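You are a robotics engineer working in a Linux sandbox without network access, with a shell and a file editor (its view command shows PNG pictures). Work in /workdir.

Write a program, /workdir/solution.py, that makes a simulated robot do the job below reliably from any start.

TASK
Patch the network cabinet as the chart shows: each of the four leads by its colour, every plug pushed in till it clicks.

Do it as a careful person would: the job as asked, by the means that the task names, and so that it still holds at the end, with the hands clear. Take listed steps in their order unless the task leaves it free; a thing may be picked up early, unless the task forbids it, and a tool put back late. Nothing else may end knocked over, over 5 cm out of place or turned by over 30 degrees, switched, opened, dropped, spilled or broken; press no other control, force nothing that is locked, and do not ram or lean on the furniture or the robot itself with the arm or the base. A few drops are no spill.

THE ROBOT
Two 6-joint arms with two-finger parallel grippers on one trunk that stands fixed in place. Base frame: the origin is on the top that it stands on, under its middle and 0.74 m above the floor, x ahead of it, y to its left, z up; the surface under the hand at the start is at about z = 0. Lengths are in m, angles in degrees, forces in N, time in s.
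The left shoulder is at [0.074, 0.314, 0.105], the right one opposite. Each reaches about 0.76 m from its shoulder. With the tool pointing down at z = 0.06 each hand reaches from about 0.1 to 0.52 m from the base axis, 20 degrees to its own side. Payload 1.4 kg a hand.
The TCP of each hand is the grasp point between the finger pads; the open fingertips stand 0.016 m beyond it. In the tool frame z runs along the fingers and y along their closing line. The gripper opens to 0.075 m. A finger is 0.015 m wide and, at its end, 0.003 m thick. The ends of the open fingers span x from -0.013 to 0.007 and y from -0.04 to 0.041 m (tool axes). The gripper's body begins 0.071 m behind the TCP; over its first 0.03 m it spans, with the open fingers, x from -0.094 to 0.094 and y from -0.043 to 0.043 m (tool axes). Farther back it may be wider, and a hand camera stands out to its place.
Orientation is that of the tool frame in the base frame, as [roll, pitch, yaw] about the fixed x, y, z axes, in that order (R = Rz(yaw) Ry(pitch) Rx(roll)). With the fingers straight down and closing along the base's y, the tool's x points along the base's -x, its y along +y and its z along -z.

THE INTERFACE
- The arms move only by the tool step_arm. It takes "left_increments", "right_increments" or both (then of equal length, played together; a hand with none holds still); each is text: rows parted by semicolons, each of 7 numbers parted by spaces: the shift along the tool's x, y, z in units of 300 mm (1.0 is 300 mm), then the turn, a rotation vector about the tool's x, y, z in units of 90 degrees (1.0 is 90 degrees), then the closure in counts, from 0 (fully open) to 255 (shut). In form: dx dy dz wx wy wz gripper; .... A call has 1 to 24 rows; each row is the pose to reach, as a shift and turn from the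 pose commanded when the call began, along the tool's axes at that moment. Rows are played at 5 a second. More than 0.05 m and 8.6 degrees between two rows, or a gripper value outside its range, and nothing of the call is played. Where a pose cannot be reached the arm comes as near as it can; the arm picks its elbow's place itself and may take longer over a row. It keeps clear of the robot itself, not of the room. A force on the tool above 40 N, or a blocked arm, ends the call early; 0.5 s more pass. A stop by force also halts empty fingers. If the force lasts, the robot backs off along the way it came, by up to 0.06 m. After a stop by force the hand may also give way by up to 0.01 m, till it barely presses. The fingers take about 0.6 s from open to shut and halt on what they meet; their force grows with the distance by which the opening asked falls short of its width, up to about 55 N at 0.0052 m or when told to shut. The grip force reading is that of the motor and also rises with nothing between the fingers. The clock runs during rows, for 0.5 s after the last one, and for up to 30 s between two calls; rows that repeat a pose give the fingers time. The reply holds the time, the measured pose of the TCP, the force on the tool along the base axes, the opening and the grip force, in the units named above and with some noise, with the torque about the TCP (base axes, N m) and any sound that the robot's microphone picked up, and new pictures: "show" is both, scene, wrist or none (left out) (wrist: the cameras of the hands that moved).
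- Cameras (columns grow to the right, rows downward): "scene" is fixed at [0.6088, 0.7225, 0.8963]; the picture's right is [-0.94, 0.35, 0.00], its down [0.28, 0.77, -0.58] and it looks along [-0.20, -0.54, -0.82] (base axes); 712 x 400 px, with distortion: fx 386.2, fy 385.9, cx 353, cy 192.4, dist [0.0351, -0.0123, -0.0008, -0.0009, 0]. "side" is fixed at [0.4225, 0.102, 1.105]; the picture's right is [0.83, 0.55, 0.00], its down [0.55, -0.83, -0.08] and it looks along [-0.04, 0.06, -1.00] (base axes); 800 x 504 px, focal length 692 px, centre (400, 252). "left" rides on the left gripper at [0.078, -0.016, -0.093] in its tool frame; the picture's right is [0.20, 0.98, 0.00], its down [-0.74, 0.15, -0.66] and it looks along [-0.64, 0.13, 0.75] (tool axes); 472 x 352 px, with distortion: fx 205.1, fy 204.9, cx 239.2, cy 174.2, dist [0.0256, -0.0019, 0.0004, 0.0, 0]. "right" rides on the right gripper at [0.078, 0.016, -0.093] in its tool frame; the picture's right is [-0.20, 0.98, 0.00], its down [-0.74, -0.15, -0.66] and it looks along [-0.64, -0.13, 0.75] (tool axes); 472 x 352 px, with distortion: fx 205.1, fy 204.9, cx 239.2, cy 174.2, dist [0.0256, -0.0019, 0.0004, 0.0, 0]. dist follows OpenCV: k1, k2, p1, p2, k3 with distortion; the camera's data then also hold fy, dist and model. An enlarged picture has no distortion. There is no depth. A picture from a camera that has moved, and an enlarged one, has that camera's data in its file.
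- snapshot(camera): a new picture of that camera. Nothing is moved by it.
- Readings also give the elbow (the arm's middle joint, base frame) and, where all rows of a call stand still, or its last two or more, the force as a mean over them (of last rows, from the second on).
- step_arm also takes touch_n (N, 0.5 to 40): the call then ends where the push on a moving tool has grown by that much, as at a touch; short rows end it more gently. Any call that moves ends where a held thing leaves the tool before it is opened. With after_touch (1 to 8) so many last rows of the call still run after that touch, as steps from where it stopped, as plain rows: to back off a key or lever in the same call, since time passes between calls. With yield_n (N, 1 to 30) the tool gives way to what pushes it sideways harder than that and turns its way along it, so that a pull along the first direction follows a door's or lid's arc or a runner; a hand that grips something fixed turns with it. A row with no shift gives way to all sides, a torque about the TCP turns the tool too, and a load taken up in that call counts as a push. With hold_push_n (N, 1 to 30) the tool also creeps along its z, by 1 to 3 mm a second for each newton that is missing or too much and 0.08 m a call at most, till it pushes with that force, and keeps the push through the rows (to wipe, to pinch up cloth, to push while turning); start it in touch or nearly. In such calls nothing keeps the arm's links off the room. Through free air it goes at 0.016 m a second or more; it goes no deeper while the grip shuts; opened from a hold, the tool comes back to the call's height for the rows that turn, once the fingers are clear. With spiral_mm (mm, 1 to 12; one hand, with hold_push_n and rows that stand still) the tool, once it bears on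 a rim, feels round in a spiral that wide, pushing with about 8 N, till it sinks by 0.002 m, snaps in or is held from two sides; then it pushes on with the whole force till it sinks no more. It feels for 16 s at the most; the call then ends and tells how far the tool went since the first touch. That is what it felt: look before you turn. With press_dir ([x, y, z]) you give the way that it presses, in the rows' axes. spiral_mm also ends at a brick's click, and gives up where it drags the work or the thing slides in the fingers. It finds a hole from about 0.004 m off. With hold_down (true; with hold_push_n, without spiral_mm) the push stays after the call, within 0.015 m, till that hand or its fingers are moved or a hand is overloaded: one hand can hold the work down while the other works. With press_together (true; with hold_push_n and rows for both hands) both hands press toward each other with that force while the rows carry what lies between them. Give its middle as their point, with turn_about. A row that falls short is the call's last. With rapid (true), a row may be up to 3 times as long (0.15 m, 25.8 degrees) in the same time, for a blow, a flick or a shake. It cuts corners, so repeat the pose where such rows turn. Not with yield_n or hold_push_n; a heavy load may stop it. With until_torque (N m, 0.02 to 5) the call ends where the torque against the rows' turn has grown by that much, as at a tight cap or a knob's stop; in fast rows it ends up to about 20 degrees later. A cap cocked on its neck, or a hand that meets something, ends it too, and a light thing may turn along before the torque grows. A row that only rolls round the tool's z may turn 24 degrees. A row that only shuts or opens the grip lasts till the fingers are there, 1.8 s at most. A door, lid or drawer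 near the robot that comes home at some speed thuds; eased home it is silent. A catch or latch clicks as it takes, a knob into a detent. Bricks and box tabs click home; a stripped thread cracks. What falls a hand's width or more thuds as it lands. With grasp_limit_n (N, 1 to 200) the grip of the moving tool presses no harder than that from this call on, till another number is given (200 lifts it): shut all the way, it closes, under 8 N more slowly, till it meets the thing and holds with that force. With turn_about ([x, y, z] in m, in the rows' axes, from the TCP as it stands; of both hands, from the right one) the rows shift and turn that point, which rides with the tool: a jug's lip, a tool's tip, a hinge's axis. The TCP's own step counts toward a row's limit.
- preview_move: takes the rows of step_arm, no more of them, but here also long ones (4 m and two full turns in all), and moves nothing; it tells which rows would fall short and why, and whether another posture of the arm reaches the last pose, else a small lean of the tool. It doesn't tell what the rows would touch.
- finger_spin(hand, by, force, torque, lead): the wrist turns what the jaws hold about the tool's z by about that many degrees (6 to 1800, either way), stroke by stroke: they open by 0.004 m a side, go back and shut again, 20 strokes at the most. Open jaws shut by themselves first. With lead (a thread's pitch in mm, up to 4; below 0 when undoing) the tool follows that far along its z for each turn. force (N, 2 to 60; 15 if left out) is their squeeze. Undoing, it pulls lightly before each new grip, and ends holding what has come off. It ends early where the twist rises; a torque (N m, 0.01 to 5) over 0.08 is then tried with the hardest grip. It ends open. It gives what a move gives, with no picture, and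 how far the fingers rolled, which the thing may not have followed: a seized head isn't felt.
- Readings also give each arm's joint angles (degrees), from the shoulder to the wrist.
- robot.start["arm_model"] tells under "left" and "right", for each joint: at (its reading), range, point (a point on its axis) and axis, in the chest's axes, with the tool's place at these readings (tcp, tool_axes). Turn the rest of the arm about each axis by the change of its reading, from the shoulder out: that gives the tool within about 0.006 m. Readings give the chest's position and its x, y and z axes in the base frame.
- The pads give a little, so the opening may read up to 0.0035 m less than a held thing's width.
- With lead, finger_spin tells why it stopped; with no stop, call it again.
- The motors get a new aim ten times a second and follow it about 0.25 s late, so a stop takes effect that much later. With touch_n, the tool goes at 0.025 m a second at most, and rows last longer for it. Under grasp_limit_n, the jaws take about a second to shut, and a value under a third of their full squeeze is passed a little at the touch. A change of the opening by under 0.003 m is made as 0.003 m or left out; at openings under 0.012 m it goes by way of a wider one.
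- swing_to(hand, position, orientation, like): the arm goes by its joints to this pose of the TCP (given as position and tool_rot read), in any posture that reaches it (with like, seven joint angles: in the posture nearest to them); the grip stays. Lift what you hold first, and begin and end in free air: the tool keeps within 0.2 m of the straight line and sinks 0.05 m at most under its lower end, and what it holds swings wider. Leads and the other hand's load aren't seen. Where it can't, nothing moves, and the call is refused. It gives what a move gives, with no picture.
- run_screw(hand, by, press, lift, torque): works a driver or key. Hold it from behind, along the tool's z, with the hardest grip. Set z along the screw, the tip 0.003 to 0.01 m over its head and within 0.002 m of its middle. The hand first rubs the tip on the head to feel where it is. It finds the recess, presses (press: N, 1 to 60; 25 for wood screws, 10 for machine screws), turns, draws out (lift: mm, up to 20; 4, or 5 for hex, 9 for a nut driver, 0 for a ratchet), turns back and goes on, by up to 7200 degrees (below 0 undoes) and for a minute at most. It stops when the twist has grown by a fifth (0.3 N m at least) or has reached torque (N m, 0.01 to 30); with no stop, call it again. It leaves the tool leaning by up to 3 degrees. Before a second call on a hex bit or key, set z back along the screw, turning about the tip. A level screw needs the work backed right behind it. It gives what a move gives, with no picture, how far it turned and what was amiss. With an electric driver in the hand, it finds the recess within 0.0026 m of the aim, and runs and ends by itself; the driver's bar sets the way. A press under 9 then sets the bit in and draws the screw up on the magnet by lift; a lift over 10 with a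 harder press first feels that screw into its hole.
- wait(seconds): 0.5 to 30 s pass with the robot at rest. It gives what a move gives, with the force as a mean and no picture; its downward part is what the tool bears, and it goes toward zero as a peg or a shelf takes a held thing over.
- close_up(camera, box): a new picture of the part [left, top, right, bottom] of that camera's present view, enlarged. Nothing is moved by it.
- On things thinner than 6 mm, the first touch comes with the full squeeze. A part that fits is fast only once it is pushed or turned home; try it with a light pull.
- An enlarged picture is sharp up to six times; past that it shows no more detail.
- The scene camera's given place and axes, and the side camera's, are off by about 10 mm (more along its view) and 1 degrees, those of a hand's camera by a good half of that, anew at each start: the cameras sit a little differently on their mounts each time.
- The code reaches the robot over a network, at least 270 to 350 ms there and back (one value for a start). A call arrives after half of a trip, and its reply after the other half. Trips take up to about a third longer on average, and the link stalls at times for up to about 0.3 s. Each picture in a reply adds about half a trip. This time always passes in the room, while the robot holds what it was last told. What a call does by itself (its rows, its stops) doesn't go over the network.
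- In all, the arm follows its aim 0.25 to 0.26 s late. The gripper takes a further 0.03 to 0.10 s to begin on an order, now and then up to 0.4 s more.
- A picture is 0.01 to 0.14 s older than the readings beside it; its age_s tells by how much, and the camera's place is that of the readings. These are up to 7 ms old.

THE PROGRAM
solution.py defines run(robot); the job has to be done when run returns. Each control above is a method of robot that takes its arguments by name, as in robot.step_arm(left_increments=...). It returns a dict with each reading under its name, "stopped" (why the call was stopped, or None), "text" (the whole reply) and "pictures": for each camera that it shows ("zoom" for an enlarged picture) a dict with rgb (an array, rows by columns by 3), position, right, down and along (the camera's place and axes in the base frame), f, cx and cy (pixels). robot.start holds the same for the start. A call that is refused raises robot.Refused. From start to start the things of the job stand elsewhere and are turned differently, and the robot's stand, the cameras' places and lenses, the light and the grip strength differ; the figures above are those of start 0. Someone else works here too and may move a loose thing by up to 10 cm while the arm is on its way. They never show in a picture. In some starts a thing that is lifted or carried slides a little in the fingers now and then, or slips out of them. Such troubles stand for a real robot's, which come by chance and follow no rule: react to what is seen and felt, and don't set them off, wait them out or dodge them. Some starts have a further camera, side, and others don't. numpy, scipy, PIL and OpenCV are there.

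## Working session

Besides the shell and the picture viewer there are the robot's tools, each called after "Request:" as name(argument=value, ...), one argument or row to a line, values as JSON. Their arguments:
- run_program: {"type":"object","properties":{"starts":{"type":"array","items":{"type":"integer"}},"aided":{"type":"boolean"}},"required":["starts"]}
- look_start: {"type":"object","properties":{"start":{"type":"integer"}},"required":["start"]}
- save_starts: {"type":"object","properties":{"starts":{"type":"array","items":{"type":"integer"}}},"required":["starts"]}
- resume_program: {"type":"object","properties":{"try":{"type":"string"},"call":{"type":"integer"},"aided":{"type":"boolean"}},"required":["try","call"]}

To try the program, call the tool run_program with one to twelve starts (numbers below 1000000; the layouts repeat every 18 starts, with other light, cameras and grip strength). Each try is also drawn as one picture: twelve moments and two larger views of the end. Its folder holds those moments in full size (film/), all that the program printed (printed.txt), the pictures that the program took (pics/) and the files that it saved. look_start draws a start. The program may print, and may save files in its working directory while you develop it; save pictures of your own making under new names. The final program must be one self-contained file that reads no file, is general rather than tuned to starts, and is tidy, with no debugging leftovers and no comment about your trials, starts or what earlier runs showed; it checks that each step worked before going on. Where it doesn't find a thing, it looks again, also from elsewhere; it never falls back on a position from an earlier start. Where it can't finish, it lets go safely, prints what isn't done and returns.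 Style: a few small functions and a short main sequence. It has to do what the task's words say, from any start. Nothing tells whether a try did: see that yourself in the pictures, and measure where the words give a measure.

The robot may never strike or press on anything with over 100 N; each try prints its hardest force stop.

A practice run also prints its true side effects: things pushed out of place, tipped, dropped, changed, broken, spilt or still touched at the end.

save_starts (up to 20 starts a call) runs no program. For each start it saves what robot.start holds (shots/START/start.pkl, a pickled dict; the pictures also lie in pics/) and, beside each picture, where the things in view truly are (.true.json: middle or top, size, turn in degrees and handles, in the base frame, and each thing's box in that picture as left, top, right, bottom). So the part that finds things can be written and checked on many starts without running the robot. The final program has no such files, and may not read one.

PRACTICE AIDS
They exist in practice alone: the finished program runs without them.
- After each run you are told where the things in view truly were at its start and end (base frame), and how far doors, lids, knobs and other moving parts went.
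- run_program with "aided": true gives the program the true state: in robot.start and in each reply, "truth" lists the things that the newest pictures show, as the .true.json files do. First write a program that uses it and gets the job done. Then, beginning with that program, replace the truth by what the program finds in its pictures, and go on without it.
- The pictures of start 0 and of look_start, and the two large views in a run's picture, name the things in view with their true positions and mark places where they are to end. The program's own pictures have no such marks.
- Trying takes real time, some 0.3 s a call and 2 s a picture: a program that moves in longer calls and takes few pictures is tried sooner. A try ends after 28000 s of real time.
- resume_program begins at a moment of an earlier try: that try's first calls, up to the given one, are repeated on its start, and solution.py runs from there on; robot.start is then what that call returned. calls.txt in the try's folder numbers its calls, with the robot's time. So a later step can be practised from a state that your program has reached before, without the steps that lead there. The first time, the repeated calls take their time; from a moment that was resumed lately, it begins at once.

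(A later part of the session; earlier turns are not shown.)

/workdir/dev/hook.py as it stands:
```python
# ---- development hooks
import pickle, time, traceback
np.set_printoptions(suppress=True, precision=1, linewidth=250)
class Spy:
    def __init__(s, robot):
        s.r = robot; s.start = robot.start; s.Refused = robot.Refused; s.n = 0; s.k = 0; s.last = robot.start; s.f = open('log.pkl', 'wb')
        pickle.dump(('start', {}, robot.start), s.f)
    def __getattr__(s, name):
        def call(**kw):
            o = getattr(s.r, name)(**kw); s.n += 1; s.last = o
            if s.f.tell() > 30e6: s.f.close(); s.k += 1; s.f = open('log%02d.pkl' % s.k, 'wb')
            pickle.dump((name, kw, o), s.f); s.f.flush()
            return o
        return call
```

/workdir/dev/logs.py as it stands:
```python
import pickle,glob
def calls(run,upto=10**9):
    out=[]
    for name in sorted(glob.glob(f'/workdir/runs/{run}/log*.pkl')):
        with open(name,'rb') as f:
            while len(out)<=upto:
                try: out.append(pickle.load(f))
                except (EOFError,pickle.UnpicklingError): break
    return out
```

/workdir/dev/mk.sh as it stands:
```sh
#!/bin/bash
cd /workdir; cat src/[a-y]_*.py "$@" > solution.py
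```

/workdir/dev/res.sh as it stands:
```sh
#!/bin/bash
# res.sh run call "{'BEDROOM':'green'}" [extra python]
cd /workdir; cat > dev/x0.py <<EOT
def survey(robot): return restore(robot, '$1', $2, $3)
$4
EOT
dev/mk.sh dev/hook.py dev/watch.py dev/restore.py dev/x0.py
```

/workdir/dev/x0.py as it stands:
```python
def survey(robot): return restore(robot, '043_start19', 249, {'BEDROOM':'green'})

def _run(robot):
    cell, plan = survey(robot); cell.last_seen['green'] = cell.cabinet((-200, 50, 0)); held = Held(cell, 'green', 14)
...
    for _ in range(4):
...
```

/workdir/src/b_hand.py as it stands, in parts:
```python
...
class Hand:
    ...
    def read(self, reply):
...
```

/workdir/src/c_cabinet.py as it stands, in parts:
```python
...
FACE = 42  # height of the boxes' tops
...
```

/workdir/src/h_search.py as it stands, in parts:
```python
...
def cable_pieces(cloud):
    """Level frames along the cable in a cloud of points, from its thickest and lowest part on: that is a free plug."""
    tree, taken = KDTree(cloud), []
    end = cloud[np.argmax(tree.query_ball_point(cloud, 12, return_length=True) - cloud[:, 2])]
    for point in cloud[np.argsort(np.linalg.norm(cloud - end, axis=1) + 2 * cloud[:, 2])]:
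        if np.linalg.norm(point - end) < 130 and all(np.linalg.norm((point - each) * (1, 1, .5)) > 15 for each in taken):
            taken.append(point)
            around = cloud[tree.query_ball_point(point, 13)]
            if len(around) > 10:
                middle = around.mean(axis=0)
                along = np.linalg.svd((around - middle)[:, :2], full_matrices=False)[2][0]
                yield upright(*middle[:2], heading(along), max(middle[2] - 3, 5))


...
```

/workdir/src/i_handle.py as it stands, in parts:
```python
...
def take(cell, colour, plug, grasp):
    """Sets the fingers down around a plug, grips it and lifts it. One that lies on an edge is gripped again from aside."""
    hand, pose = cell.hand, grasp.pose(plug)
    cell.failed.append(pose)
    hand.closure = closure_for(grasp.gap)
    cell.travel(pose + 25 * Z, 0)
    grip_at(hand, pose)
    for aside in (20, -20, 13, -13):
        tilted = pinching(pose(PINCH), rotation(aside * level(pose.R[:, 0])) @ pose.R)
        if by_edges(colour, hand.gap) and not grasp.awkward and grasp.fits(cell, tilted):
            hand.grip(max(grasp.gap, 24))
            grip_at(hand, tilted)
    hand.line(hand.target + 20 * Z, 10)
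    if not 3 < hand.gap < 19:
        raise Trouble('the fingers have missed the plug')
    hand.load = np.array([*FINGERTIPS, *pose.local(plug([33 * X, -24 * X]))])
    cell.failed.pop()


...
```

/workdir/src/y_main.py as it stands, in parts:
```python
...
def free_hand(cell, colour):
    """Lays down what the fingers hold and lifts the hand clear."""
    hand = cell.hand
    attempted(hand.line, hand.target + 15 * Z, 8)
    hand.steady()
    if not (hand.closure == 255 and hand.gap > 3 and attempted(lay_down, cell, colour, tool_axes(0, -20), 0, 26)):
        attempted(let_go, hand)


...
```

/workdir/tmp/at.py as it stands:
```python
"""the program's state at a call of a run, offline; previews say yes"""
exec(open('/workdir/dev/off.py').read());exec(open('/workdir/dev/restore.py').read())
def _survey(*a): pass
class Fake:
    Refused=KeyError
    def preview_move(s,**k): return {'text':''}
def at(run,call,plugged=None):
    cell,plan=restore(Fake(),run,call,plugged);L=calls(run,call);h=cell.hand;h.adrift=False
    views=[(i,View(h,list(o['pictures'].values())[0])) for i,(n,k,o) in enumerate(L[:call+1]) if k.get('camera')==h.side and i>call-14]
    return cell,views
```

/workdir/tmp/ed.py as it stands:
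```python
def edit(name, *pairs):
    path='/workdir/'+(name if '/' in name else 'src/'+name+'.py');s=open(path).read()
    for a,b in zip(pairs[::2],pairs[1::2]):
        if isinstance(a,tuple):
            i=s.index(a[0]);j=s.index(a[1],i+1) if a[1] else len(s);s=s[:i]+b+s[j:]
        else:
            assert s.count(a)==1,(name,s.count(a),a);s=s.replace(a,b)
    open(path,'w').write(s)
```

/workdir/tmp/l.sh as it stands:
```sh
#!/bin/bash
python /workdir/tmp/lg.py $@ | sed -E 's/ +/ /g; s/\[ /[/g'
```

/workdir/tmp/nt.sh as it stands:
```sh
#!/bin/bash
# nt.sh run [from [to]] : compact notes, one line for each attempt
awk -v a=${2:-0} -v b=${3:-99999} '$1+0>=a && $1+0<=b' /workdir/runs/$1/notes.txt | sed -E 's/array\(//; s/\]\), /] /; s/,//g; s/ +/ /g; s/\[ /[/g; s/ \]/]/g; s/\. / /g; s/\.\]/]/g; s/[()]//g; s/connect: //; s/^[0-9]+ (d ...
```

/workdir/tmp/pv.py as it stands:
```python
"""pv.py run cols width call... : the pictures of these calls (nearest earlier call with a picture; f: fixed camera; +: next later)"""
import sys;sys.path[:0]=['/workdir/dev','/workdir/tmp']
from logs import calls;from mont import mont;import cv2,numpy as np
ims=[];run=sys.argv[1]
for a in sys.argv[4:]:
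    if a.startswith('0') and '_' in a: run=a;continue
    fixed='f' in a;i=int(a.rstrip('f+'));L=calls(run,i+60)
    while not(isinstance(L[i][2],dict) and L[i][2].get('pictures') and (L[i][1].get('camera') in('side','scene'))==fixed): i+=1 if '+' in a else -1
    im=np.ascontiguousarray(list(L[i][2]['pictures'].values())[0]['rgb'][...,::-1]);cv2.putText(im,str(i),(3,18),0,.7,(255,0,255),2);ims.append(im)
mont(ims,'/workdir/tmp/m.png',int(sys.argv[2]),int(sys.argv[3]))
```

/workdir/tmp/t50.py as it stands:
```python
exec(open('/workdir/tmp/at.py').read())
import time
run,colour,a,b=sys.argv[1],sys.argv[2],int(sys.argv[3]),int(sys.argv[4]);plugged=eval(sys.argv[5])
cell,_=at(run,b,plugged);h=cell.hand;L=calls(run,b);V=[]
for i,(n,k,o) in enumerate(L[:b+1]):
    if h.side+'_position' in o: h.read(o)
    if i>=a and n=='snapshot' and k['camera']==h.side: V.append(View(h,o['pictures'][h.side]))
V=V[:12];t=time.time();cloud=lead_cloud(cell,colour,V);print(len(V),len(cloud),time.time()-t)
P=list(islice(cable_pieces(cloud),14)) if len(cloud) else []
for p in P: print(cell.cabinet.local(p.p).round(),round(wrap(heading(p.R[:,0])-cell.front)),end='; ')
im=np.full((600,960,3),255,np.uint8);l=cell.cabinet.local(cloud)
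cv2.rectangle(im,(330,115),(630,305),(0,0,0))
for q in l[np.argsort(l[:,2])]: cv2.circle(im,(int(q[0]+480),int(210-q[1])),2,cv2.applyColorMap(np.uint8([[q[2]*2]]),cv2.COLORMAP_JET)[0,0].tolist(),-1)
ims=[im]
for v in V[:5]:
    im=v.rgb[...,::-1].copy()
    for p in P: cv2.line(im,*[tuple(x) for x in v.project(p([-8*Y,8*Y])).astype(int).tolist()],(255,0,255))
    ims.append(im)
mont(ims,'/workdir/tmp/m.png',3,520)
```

Request:
resume_program(
  try="043_start19",
  call=249,
  aided=true,
)

```text
start 19: the program ran to its end; ended at 335 s after 63 calls; force stops 0; side effects: net green lead a is still touched; net green lead is still touched; picture: runs/047_start19/film.png
truly, at the start (base frame, m): yellow lead middle [0.273, -0.112, 0.003]; yellow plug middle [0.164, -0.132, 0.006], turned -68.0 degrees; yellow plug middle [0.18, -0.173, 0.006], turned -68.0 degrees; green lead middle [0.22, 0.038, 0.003]; green plug middle [0.116, 0.001, 0.006], turned -59.0 degrees; green plug middle [0.139, -0.037, 0.006], turned -59.0 degrees; red lead middle [0.327, -0.628, 0.003]; red plug middle [0.219, -0.605, 0.006], turned -91.0 degrees; red plug middle [0.219, -0.649, 0.006], turned -91.0 degrees; black lead middle [0.162, -0.645, 0.003]; black plug middle [0.077, -0.579, 0.006], turned -83.0 degrees; black plug middle [0.082, -0.623, 0.006], turned -83.0 degrees; patch chart middle [0.499, -0.332, 0.133], turned -98.0 degrees; network cabinet middle [0.241, -0.385, 0.021], turned -99.0 degrees
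truly, at the end (base frame, m): yellow lead middle [0.28, -0.136, 0.003]; yellow plug middle [0.167, -0.133, 0.006], turned -86.0 degrees; yellow plug middle [0.18, -0.173, 0.006], turned -82.0 degrees; green lead middle [0.298, -0.335, 0.082]; green plug middle [0.207, -0.344, 0.055], turned -99.0 degrees; green plug middle [0.288, -0.373, 0.055], turned -100.0 degrees; red lead middle [0.327, -0.628, 0.003]; red plug middle [0.219, -0.605, 0.006], turned -91.0 degrees; red plug middle [0.219, -0.649, 0.006], turned -91.0 degrees; black lead middle [0.162, -0.645, 0.003]; black plug middle [0.077, -0.579, 0.006], turned -83.0 degrees; black plug middle [0.082, -0.623, 0.006], turned -83.0 degrees; network cabinet middle [0.24, -0.385, 0.021], turned -99.0 degrees; patch chart middle [0.499, -0.332, 0.133], turned -98.0 degrees
```

```bash
cd /workdir && cat runs/047_start19/notes.txt | sed -E 's/ +/ /g' | tail -n +6 | head -20; dev/res.sh 043_start19 249 "{'BEDROOM':'green'}" "
def _run(robot):
    cell, plan = survey(robot); cell.last_seen['green'] = cell.cabinet((-200, 50, 0)); held = Held(cell, 'green', 14)
    cell.travel(held.tip_at(cell.cabinet((-60, 2, 55)), cell.front), LOW); let_go(cell.hand)
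    for _ in range(4):
        if attempted(connect, cell, 'green', '1'): break
        fixed_shot(cell.cabinet.p, 1.4); free_hand(cell, 'green'); attempted(inspect, cell)
"
```

```text
45 push [-32.3 -39.4 65.6] [-33.6 -39.5 70.1] [ 1. 2. 12.] (array([-35, -35, 65]), 13, -1) False
45 dab [-0.1 -0.3 -2. ]
62 push [-33.6 -46.5 51.4] [-33.8 -46.1 56.8] [-1. 2. 16.] (array([-35, -40, 55]), 0, 0) True
63 press [ 7. -1. -15.] SNAP
63 True
```

Request:
resume_program(
  try="043_start19",
  call=249,
  aided=true,
)

```text
start 19: the program ran to its end; ended at 623 s after 287 calls; force stops 0; side effects: none; picture: runs/048_start19/film.png
truly, at the start (base frame, m): yellow lead middle [0.273, -0.112, 0.003]; yellow plug middle [0.164, -0.132, 0.006], turned -68.0 degrees; yellow plug middle [0.18, -0.173, 0.006], turned -68.0 degrees; green lead middle [0.22, 0.038, 0.003]; green plug middle [0.116, 0.001, 0.006], turned -59.0 degrees; green plug middle [0.139, -0.037, 0.006], turned -59.0 degrees; red lead middle [0.327, -0.628, 0.003]; red plug middle [0.219, -0.605, 0.006], turned -91.0 degrees; red plug middle [0.219, -0.649, 0.006], turned -91.0 degrees; black lead middle [0.162, -0.645, 0.003]; black plug middle [0.077, -0.579, 0.006], turned -83.0 degrees; black plug middle [0.082, -0.623, 0.006], turned -83.0 degrees; patch chart middle [0.499, -0.332, 0.133], turned -98.0 degrees; network cabinet middle [0.241, -0.385, 0.021], turned -99.0 degrees
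truly, at the end (base frame, m): yellow lead middle [0.28, -0.136, 0.003]; yellow plug middle [0.167, -0.133, 0.006], turned -86.0 degrees; yellow plug middle [0.18, -0.173, 0.006], turned -82.0 degrees; green lead middle [0.337, -0.3, 0.067]; green plug middle [0.264, -0.289, 0.016], turned -23.0 degrees; green plug middle [0.288, -0.372, 0.055], turned -99.0 degrees; red lead middle [0.327, -0.628, 0.003]; red plug middle [0.219, -0.605, 0.006], turned -91.0 degrees; red plug middle [0.219, -0.649, 0.006], turned -91.0 degrees; black lead middle [0.162, -0.645, 0.003]; black plug middle [0.077, -0.579, 0.006], turned -83.0 degrees; black plug middle [0.082, -0.623, 0.006], turned -83.0 degrees; network cabinet middle [0.241, -0.385, 0.021], turned -99.0 degrees; patch chart middle [0.499, -0.332, 0.133], turned -98.0 degrees
```

```bash
cd /workdir && V=1 tmp/nt.sh 048_start19
```

```text
0 survey right ; 1 held [-6.8 0.6 15.1] 14 | -14+28 err [1 -1 1]; 
6 green 1; 69 !! the plug cannot be reached; 
79 inspect 1; 
79 green 1; 146 !! the fingers have missed the plug; 
156 inspect 1; 
156 green 1; 176 grasp [-83 6 18] az 102 cost 86 0 0 -8 -27 14 | true [-82 6 20] 67 66; 190 !! the fingers have missed the plug; 
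212 inspect 1; 
212 green 1; 277 !! the fingers have missed the plug; 
287 inspect 1; 
```

```bash
cd /workdir && python3 tmp/pv.py 048_start19 3 520 70f 147f 278f 176 69 78; tmp/l.sh 048_start19 120 147 | cut -c1-120;  tmp/l.sh 048_start19 250 278 | cut -c1-120; cp tmp/m.png tmp/m1.png; sed -i 's/^cell,_=at(run,b,plugged);/import os;cell,_=at(open(f"runs\/{run}\/parent").read() if os.path.exists(f"runs\/{run}\/parent") else run,0,plugged);/' tmp/t50.py; python3 tmp/t50.py 048_start19 green 80 146 "{'BEDROOM':'green'}"
```

```text
120 [-268 -191 225] is [-268 -192 225] F [0 0 2] 28.5 
124 [-147 -15 226] is [-148 -15 227] F [0 0 2] 28.5 
130 [-126 78 74] is [-126 78 76] F [-1 -1 2] 28.5 
132 [-126 78 74] is [-126 78 76] F [0 -1 2] 28.5 
133 [-126 78 63] is [-126 77 65] F [1 1 1] 28.5 
134 [-126 79 62] is [-125 79 62] F [1 -4 0] 28.5 
135 [-126 78 63] is [-126 79 63] F [0 2 1] 28.5 
136 [-126 77 63] is [-126 78 63] F [0 3 -1] 28.5 
138 [-126 77 60] is [-126 78 61] F [0 1 0] 28.5 
139 [-126 77 57] is [-125 77 57] F [1 0 0] 28.5 
140 [-126 77 53] is [-126 78 54] F [0 0 1] 28.5 
141 [-126 77 50] is [-125 77 51] F [0 0 1] 28.5 
142 [-126 77 47] is [-126 77 48] F [0 0 1] 28.5 
143 [-126 77 44] is [-126 77 45] F [0 0 1] 28.5 
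144 [-126 77 45] is [-126 78 45] F [1 -3 0] 28.5 
145 grasp=50 [-126 77 45] is [-126 78 45] F [0 0 0] 2.2 
146 [-126 77 65] is [-126 78 63] F [0 0 -2] 2.2 
[5 16 98 71 89 0]
250 [-84 94 227] is [-84 93 226] F [1 -4 -4] 28.0 
254 [-268 -191 226] is [-268 -191 225] F [-1 2 2] 28.0 
258 [-147 -15 227] is [-147 -14 227] F [0 -2 -3] 28.0 
264 [-134 58 76] is [-133 56 77] F [1 0 1] 28.0 
266 [-134 58 76] is [-134 56 76] F [0 -1 0] 20.0 
267 [-134 58 65] is [-134 57 66] F [1 0 2] 20.0 
269 [-134 58 62] is [-134 57 61] F [0 2 2] 20.0 
270 [-134 58 58] is [-134 57 59] F [0 -1 0] 20.0 
271 [-134 58 54] is [-134 58 55] F [0 0 1] 20.0 
272 [-134 58 50] is [-134 58 51] F [0 1 1] 20.0 
273 [-134 58 47] is [-134 58 47] F [0 -1 1] 20.0 
274 [-134 58 46] is [-134 58 47] F [1 0 1] 20.0 
275 [-134 58 47] is [-134 58 47] F [0 -1 1] 20.0 
276 grasp=50 [-134 58 47] is [-134 58 47] F [1 1 1] 2.0 
277 [-134 58 67] is [-133 58 64] F [0 -2 -2] 2.0 
[6 12 102 71 89 13]
10 964 2.0312271118164062
[-74.  12.   6.] 100; [-86.   8.  10.] -66; [-73.   4.  20.] -82; [-86.  -1.  26.] -82; [-99.  -0.  21.] -76; [-116.    1.   31.] -131; [-82.  -9.  39.] -67; [-97.  -9.  39.] -94; [-123.   16.   37.] -174; [-124.   32.   41.] -180; [-111.   -8.   40.] 67; [-124.   46.   44.] -4; [-123.   63.   48.] -177; [-126.   78.   49.] -165; 
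```

View /workdir/tmp/m1.png

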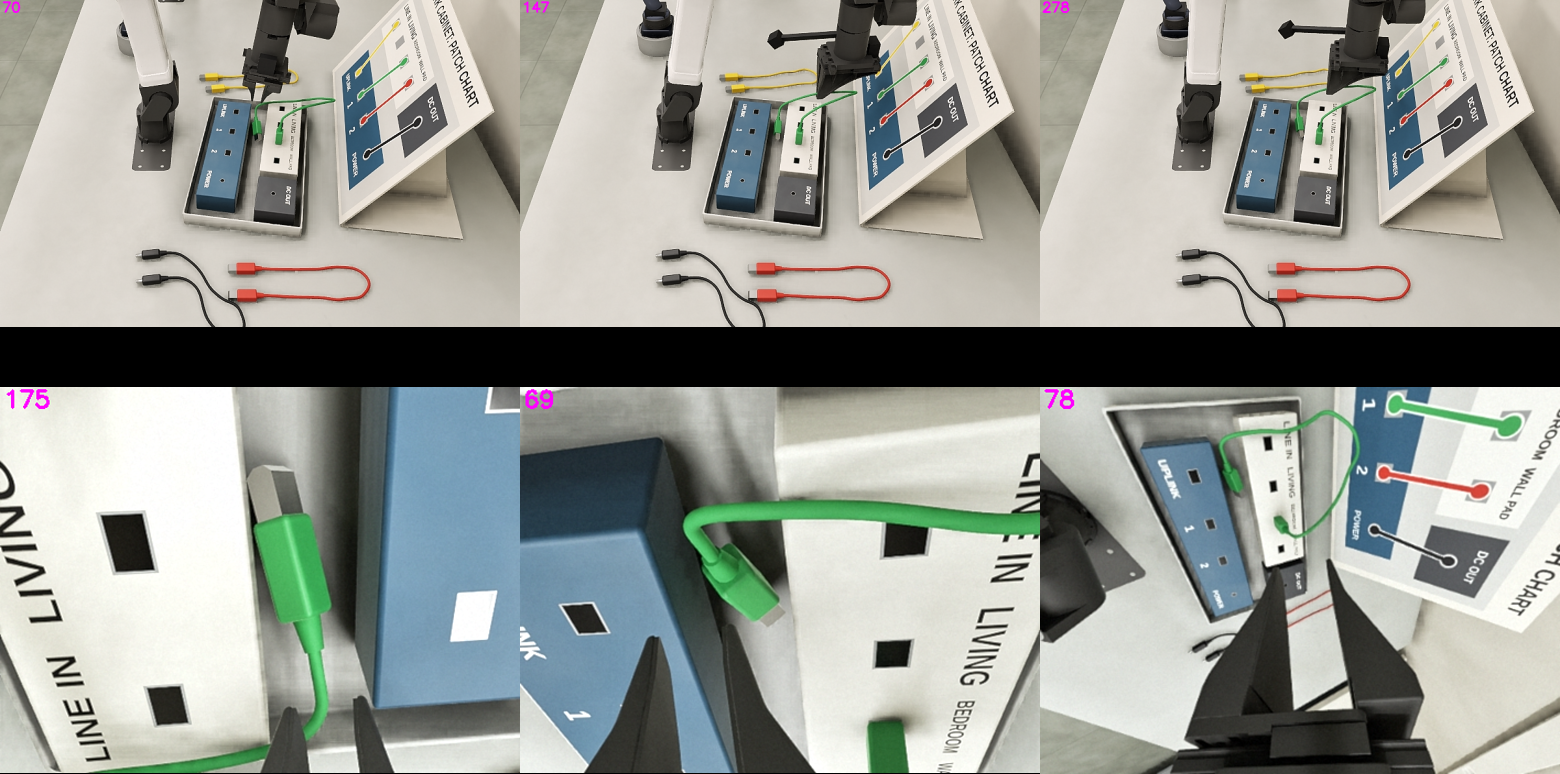

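View /workdir/tmp/m.png

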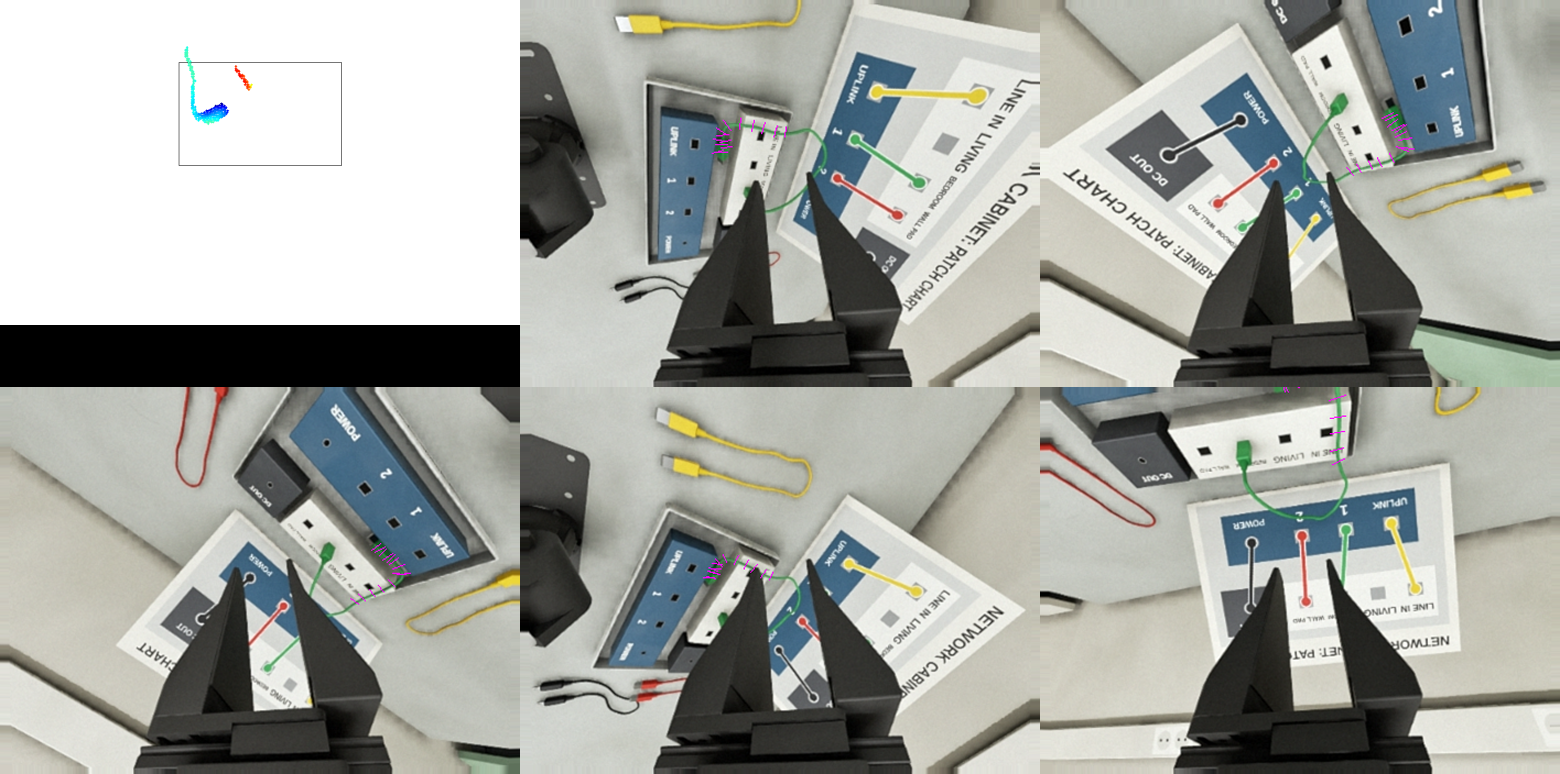

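```bash
cd /workdir && python3 - <<'E'
exec(open('tmp/ed.py').read())
edit('i_handle','if not 3 < hand.gap < 19','if not .8 < hand.gap < 19')
edit('y_main','hand.gap > 3','hand.gap > .8')
edit('h_search','max(middle[2] - 3, 5))','max(middle[2] - 3, FACE + 7 if middle[2] > FACE - 2 else 5))')
E
dev/mk.sh dev/hook.py dev/watch.py dev/restore.py dev/x0.py
```

```text
(no output)
```

Request:
resume_program(
  try="043_start19",
  call=249,
  aided=true,
)

```text
start 19: the program ran to its end; ended at 637 s after 298 calls; force stops 0; side effects: none; picture: runs/049_start19/film.png
truly, at the start (base frame, m): yellow lead middle [0.273, -0.112, 0.003]; yellow plug middle [0.164, -0.132, 0.006], turned -68.0 degrees; yellow plug middle [0.18, -0.173, 0.006], turned -68.0 degrees; green lead middle [0.22, 0.038, 0.003]; green plug middle [0.116, 0.001, 0.006], turned -59.0 degrees; green plug middle [0.139, -0.037, 0.006], turned -59.0 degrees; red lead middle [0.327, -0.628, 0.003]; red plug middle [0.219, -0.605, 0.006], turned -91.0 degrees; red plug middle [0.219, -0.649, 0.006], turned -91.0 degrees; black lead middle [0.162, -0.645, 0.003]; black plug middle [0.077, -0.579, 0.006], turned -83.0 degrees; black plug middle [0.082, -0.623, 0.006], turned -83.0 degrees; patch chart middle [0.499, -0.332, 0.133], turned -98.0 degrees; network cabinet middle [0.241, -0.385, 0.021], turned -99.0 degrees
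truly, at the end (base frame, m): yellow lead middle [0.28, -0.136, 0.003]; yellow plug middle [0.167, -0.133, 0.006], turned -86.0 degrees; yellow plug middle [0.18, -0.173, 0.006], turned -82.0 degrees; green lead middle [0.313, -0.263, 0.058]; green plug middle [0.336, -0.236, 0.01], turned 94.0 degrees; green plug middle [0.288, -0.372, 0.055], turned -99.0 degrees; red lead middle [0.327, -0.628, 0.003]; red plug middle [0.219, -0.605, 0.006], turned -91.0 degrees; red plug middle [0.219, -0.649, 0.006], turned -91.0 degrees; black lead middle [0.162, -0.645, 0.003]; black plug middle [0.077, -0.579, 0.006], turned -83.0 degrees; black plug middle [0.082, -0.623, 0.006], turned -83.0 degrees; network cabinet middle [0.241, -0.385, 0.021], turned -99.0 degrees; patch chart middle [0.499, -0.332, 0.133], turned -98.0 degrees
```

```bash
cd /workdir && V=1 tmp/nt.sh 049_start19
```

```text
0 survey right ; 1 held [-6.8 0.6 15.1] 14 | -14+28 err [1 -1 1]; 
6 green 1; 75 !! the plug cannot be reached; 
85 inspect 1; 
85 green 1; 160 laid [-220 30 0]; 160 SHIFTED; 160 !! no free plug lay so that it could be taken; 
173 inspect 1; 
173 green 1; 195 grasp [-176 86 8] az -140 cost 39 180 0 0 -6 21 | true [-175 88 8] 90 -144; 220 laid [-220 90 0]; 233 grasp [-192 86 5] az -112 cost 11 28 0 0 -6 28 | true [-196 88 9] 79 -115; 245 !! the fingers have missed the plug; 
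257 inspect 1; 
257 green 1; 274 grasp [-183 57 5] az -131 cost 35 180 0 0 -6 28 | true [-181 57 9] 90 -133; 286 !! the fingers do not get down to the plug; 
298 inspect 1; 
```

```bash
cd /workdir && python3 tmp/pv.py 049_start19 4 400 161f 194 195 232 233 273 274 287f; tmp/l.sh 049_start19 146 161 | cut -c1-120; tmp/l.sh 049_start19 205 221 | cut -c1-120;  tmp/l.sh 049_start19 238 246 | cut -c1-120; tmp/l.sh 049_start19 280 287 | cut -c1-120
```

```text
146 grasp=50 [-120 25 44] is [-120 25 44] F [-1 0 0] 1.8 
147 [-120 25 64] is [-121 25 62] F [0 0 -1] 1.8 
151 [-220 30 35] is [-219 28 35] F [0 1 1] 1.8 
153 [-220 30 31] is [-219 29 32] F [0 0 1] 1.8 
154 [-220 30 28] is [-219 29 28] F [0 0 1] 1.8 
155 [-220 30 24] is [-219 29 24] F [-1 0 2] 1.8 
156 [-220 30 21] is [-219 29 22] F [1 0 1] 1.8 
157 [-220 30 17] is [-219 29 18] F [0 0 1] 1.8 
158 [-220 30 15] is [-219 29 16] F [-1 0 1] 1.8 
159 grasp=200 [-220 30 15] is [-219 29 16] F [0 0 0] 27.8 
160 [-220 30 50] is [-220 30 48] F [0 0 -2] 27.8 
[32 11 107 67 89 -57]
205 [-172 81 2] is [-173 81 3] F [0 0 2] 20.8 
206 [-172 81 3] is [-172 80 3] F [-1 2 1] 20.8 
207 grasp=50 [-172 81 3] is [-172 80 3] F [0 0 0] 13.8 
208 [-172 81 23] is [-173 82 21] F [0 -1 -3] 13.8 
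211 [-220 90 28] is [-219 89 30] F [0 0 1] 13.8 
213 [-220 90 25] is [-220 89 26] F [0 0 1] 13.8 
214 [-220 90 21] is [-220 90 23] F [0 0 0] 13.5 
215 [-220 90 17] is [-220 89 18] F [-1 1 1] 13.5 
216 [-220 90 14] is [-220 89 15] F [0 0 1] 13.5 
217 [-220 90 10] is [-220 90 11] F [1 0 0] 13.5 
218 [-220 90 8] is [-220 89 9] F [0 0 2] 13.5 
219 grasp=200 [-220 90 8] is [-220 89 9] F [-1 2 2] 28.5 
220 [-220 90 43] is [-221 90 42] F [-2 1 -1] 28.5 
[26 14 105 66 89 -107]
239 [-186 83 16] is [-188 83 18] F [1 0 3] 28.5 
240 [-186 83 13] is [-187 83 14] F [0 -1 2] 28.5 
241 [-186 83 10] is [-188 82 13] F [0 1 12] 28.5 
242 [-186 83 8] is [-187 82 12] F [0 2 15] 28.5 
243 [-186 83 13] is [-187 83 13] F [-2 1 5] 28.5 
244 grasp=50 [-186 83 13] is [-187 78 14] F [1 -4 3] 0.0 
245 [-186 83 33] is [-188 82 30] F [0 1 -2] 0.0 
[8 12 110 63 90 102]
280 [-181 54 18] is [-179 54 19] F [0 0 1] 28.0 
282 [-181 54 15] is [-179 54 16] F [-1 0 2] 28.0 
283 [-181 54 11] is [-178 53 14] F [0 -1 4] 28.0 
284 [-181 54 8] is [-178 53 13] F [-2 3 13] 28.0 
285 [-181 54 7] is [-178 53 13] F [-1 1 15] 28.0 
286 [-181 54 13] is [-178 53 14] F [1 -3 0] 28.0 
[19 17 108 59 89 -19]
```

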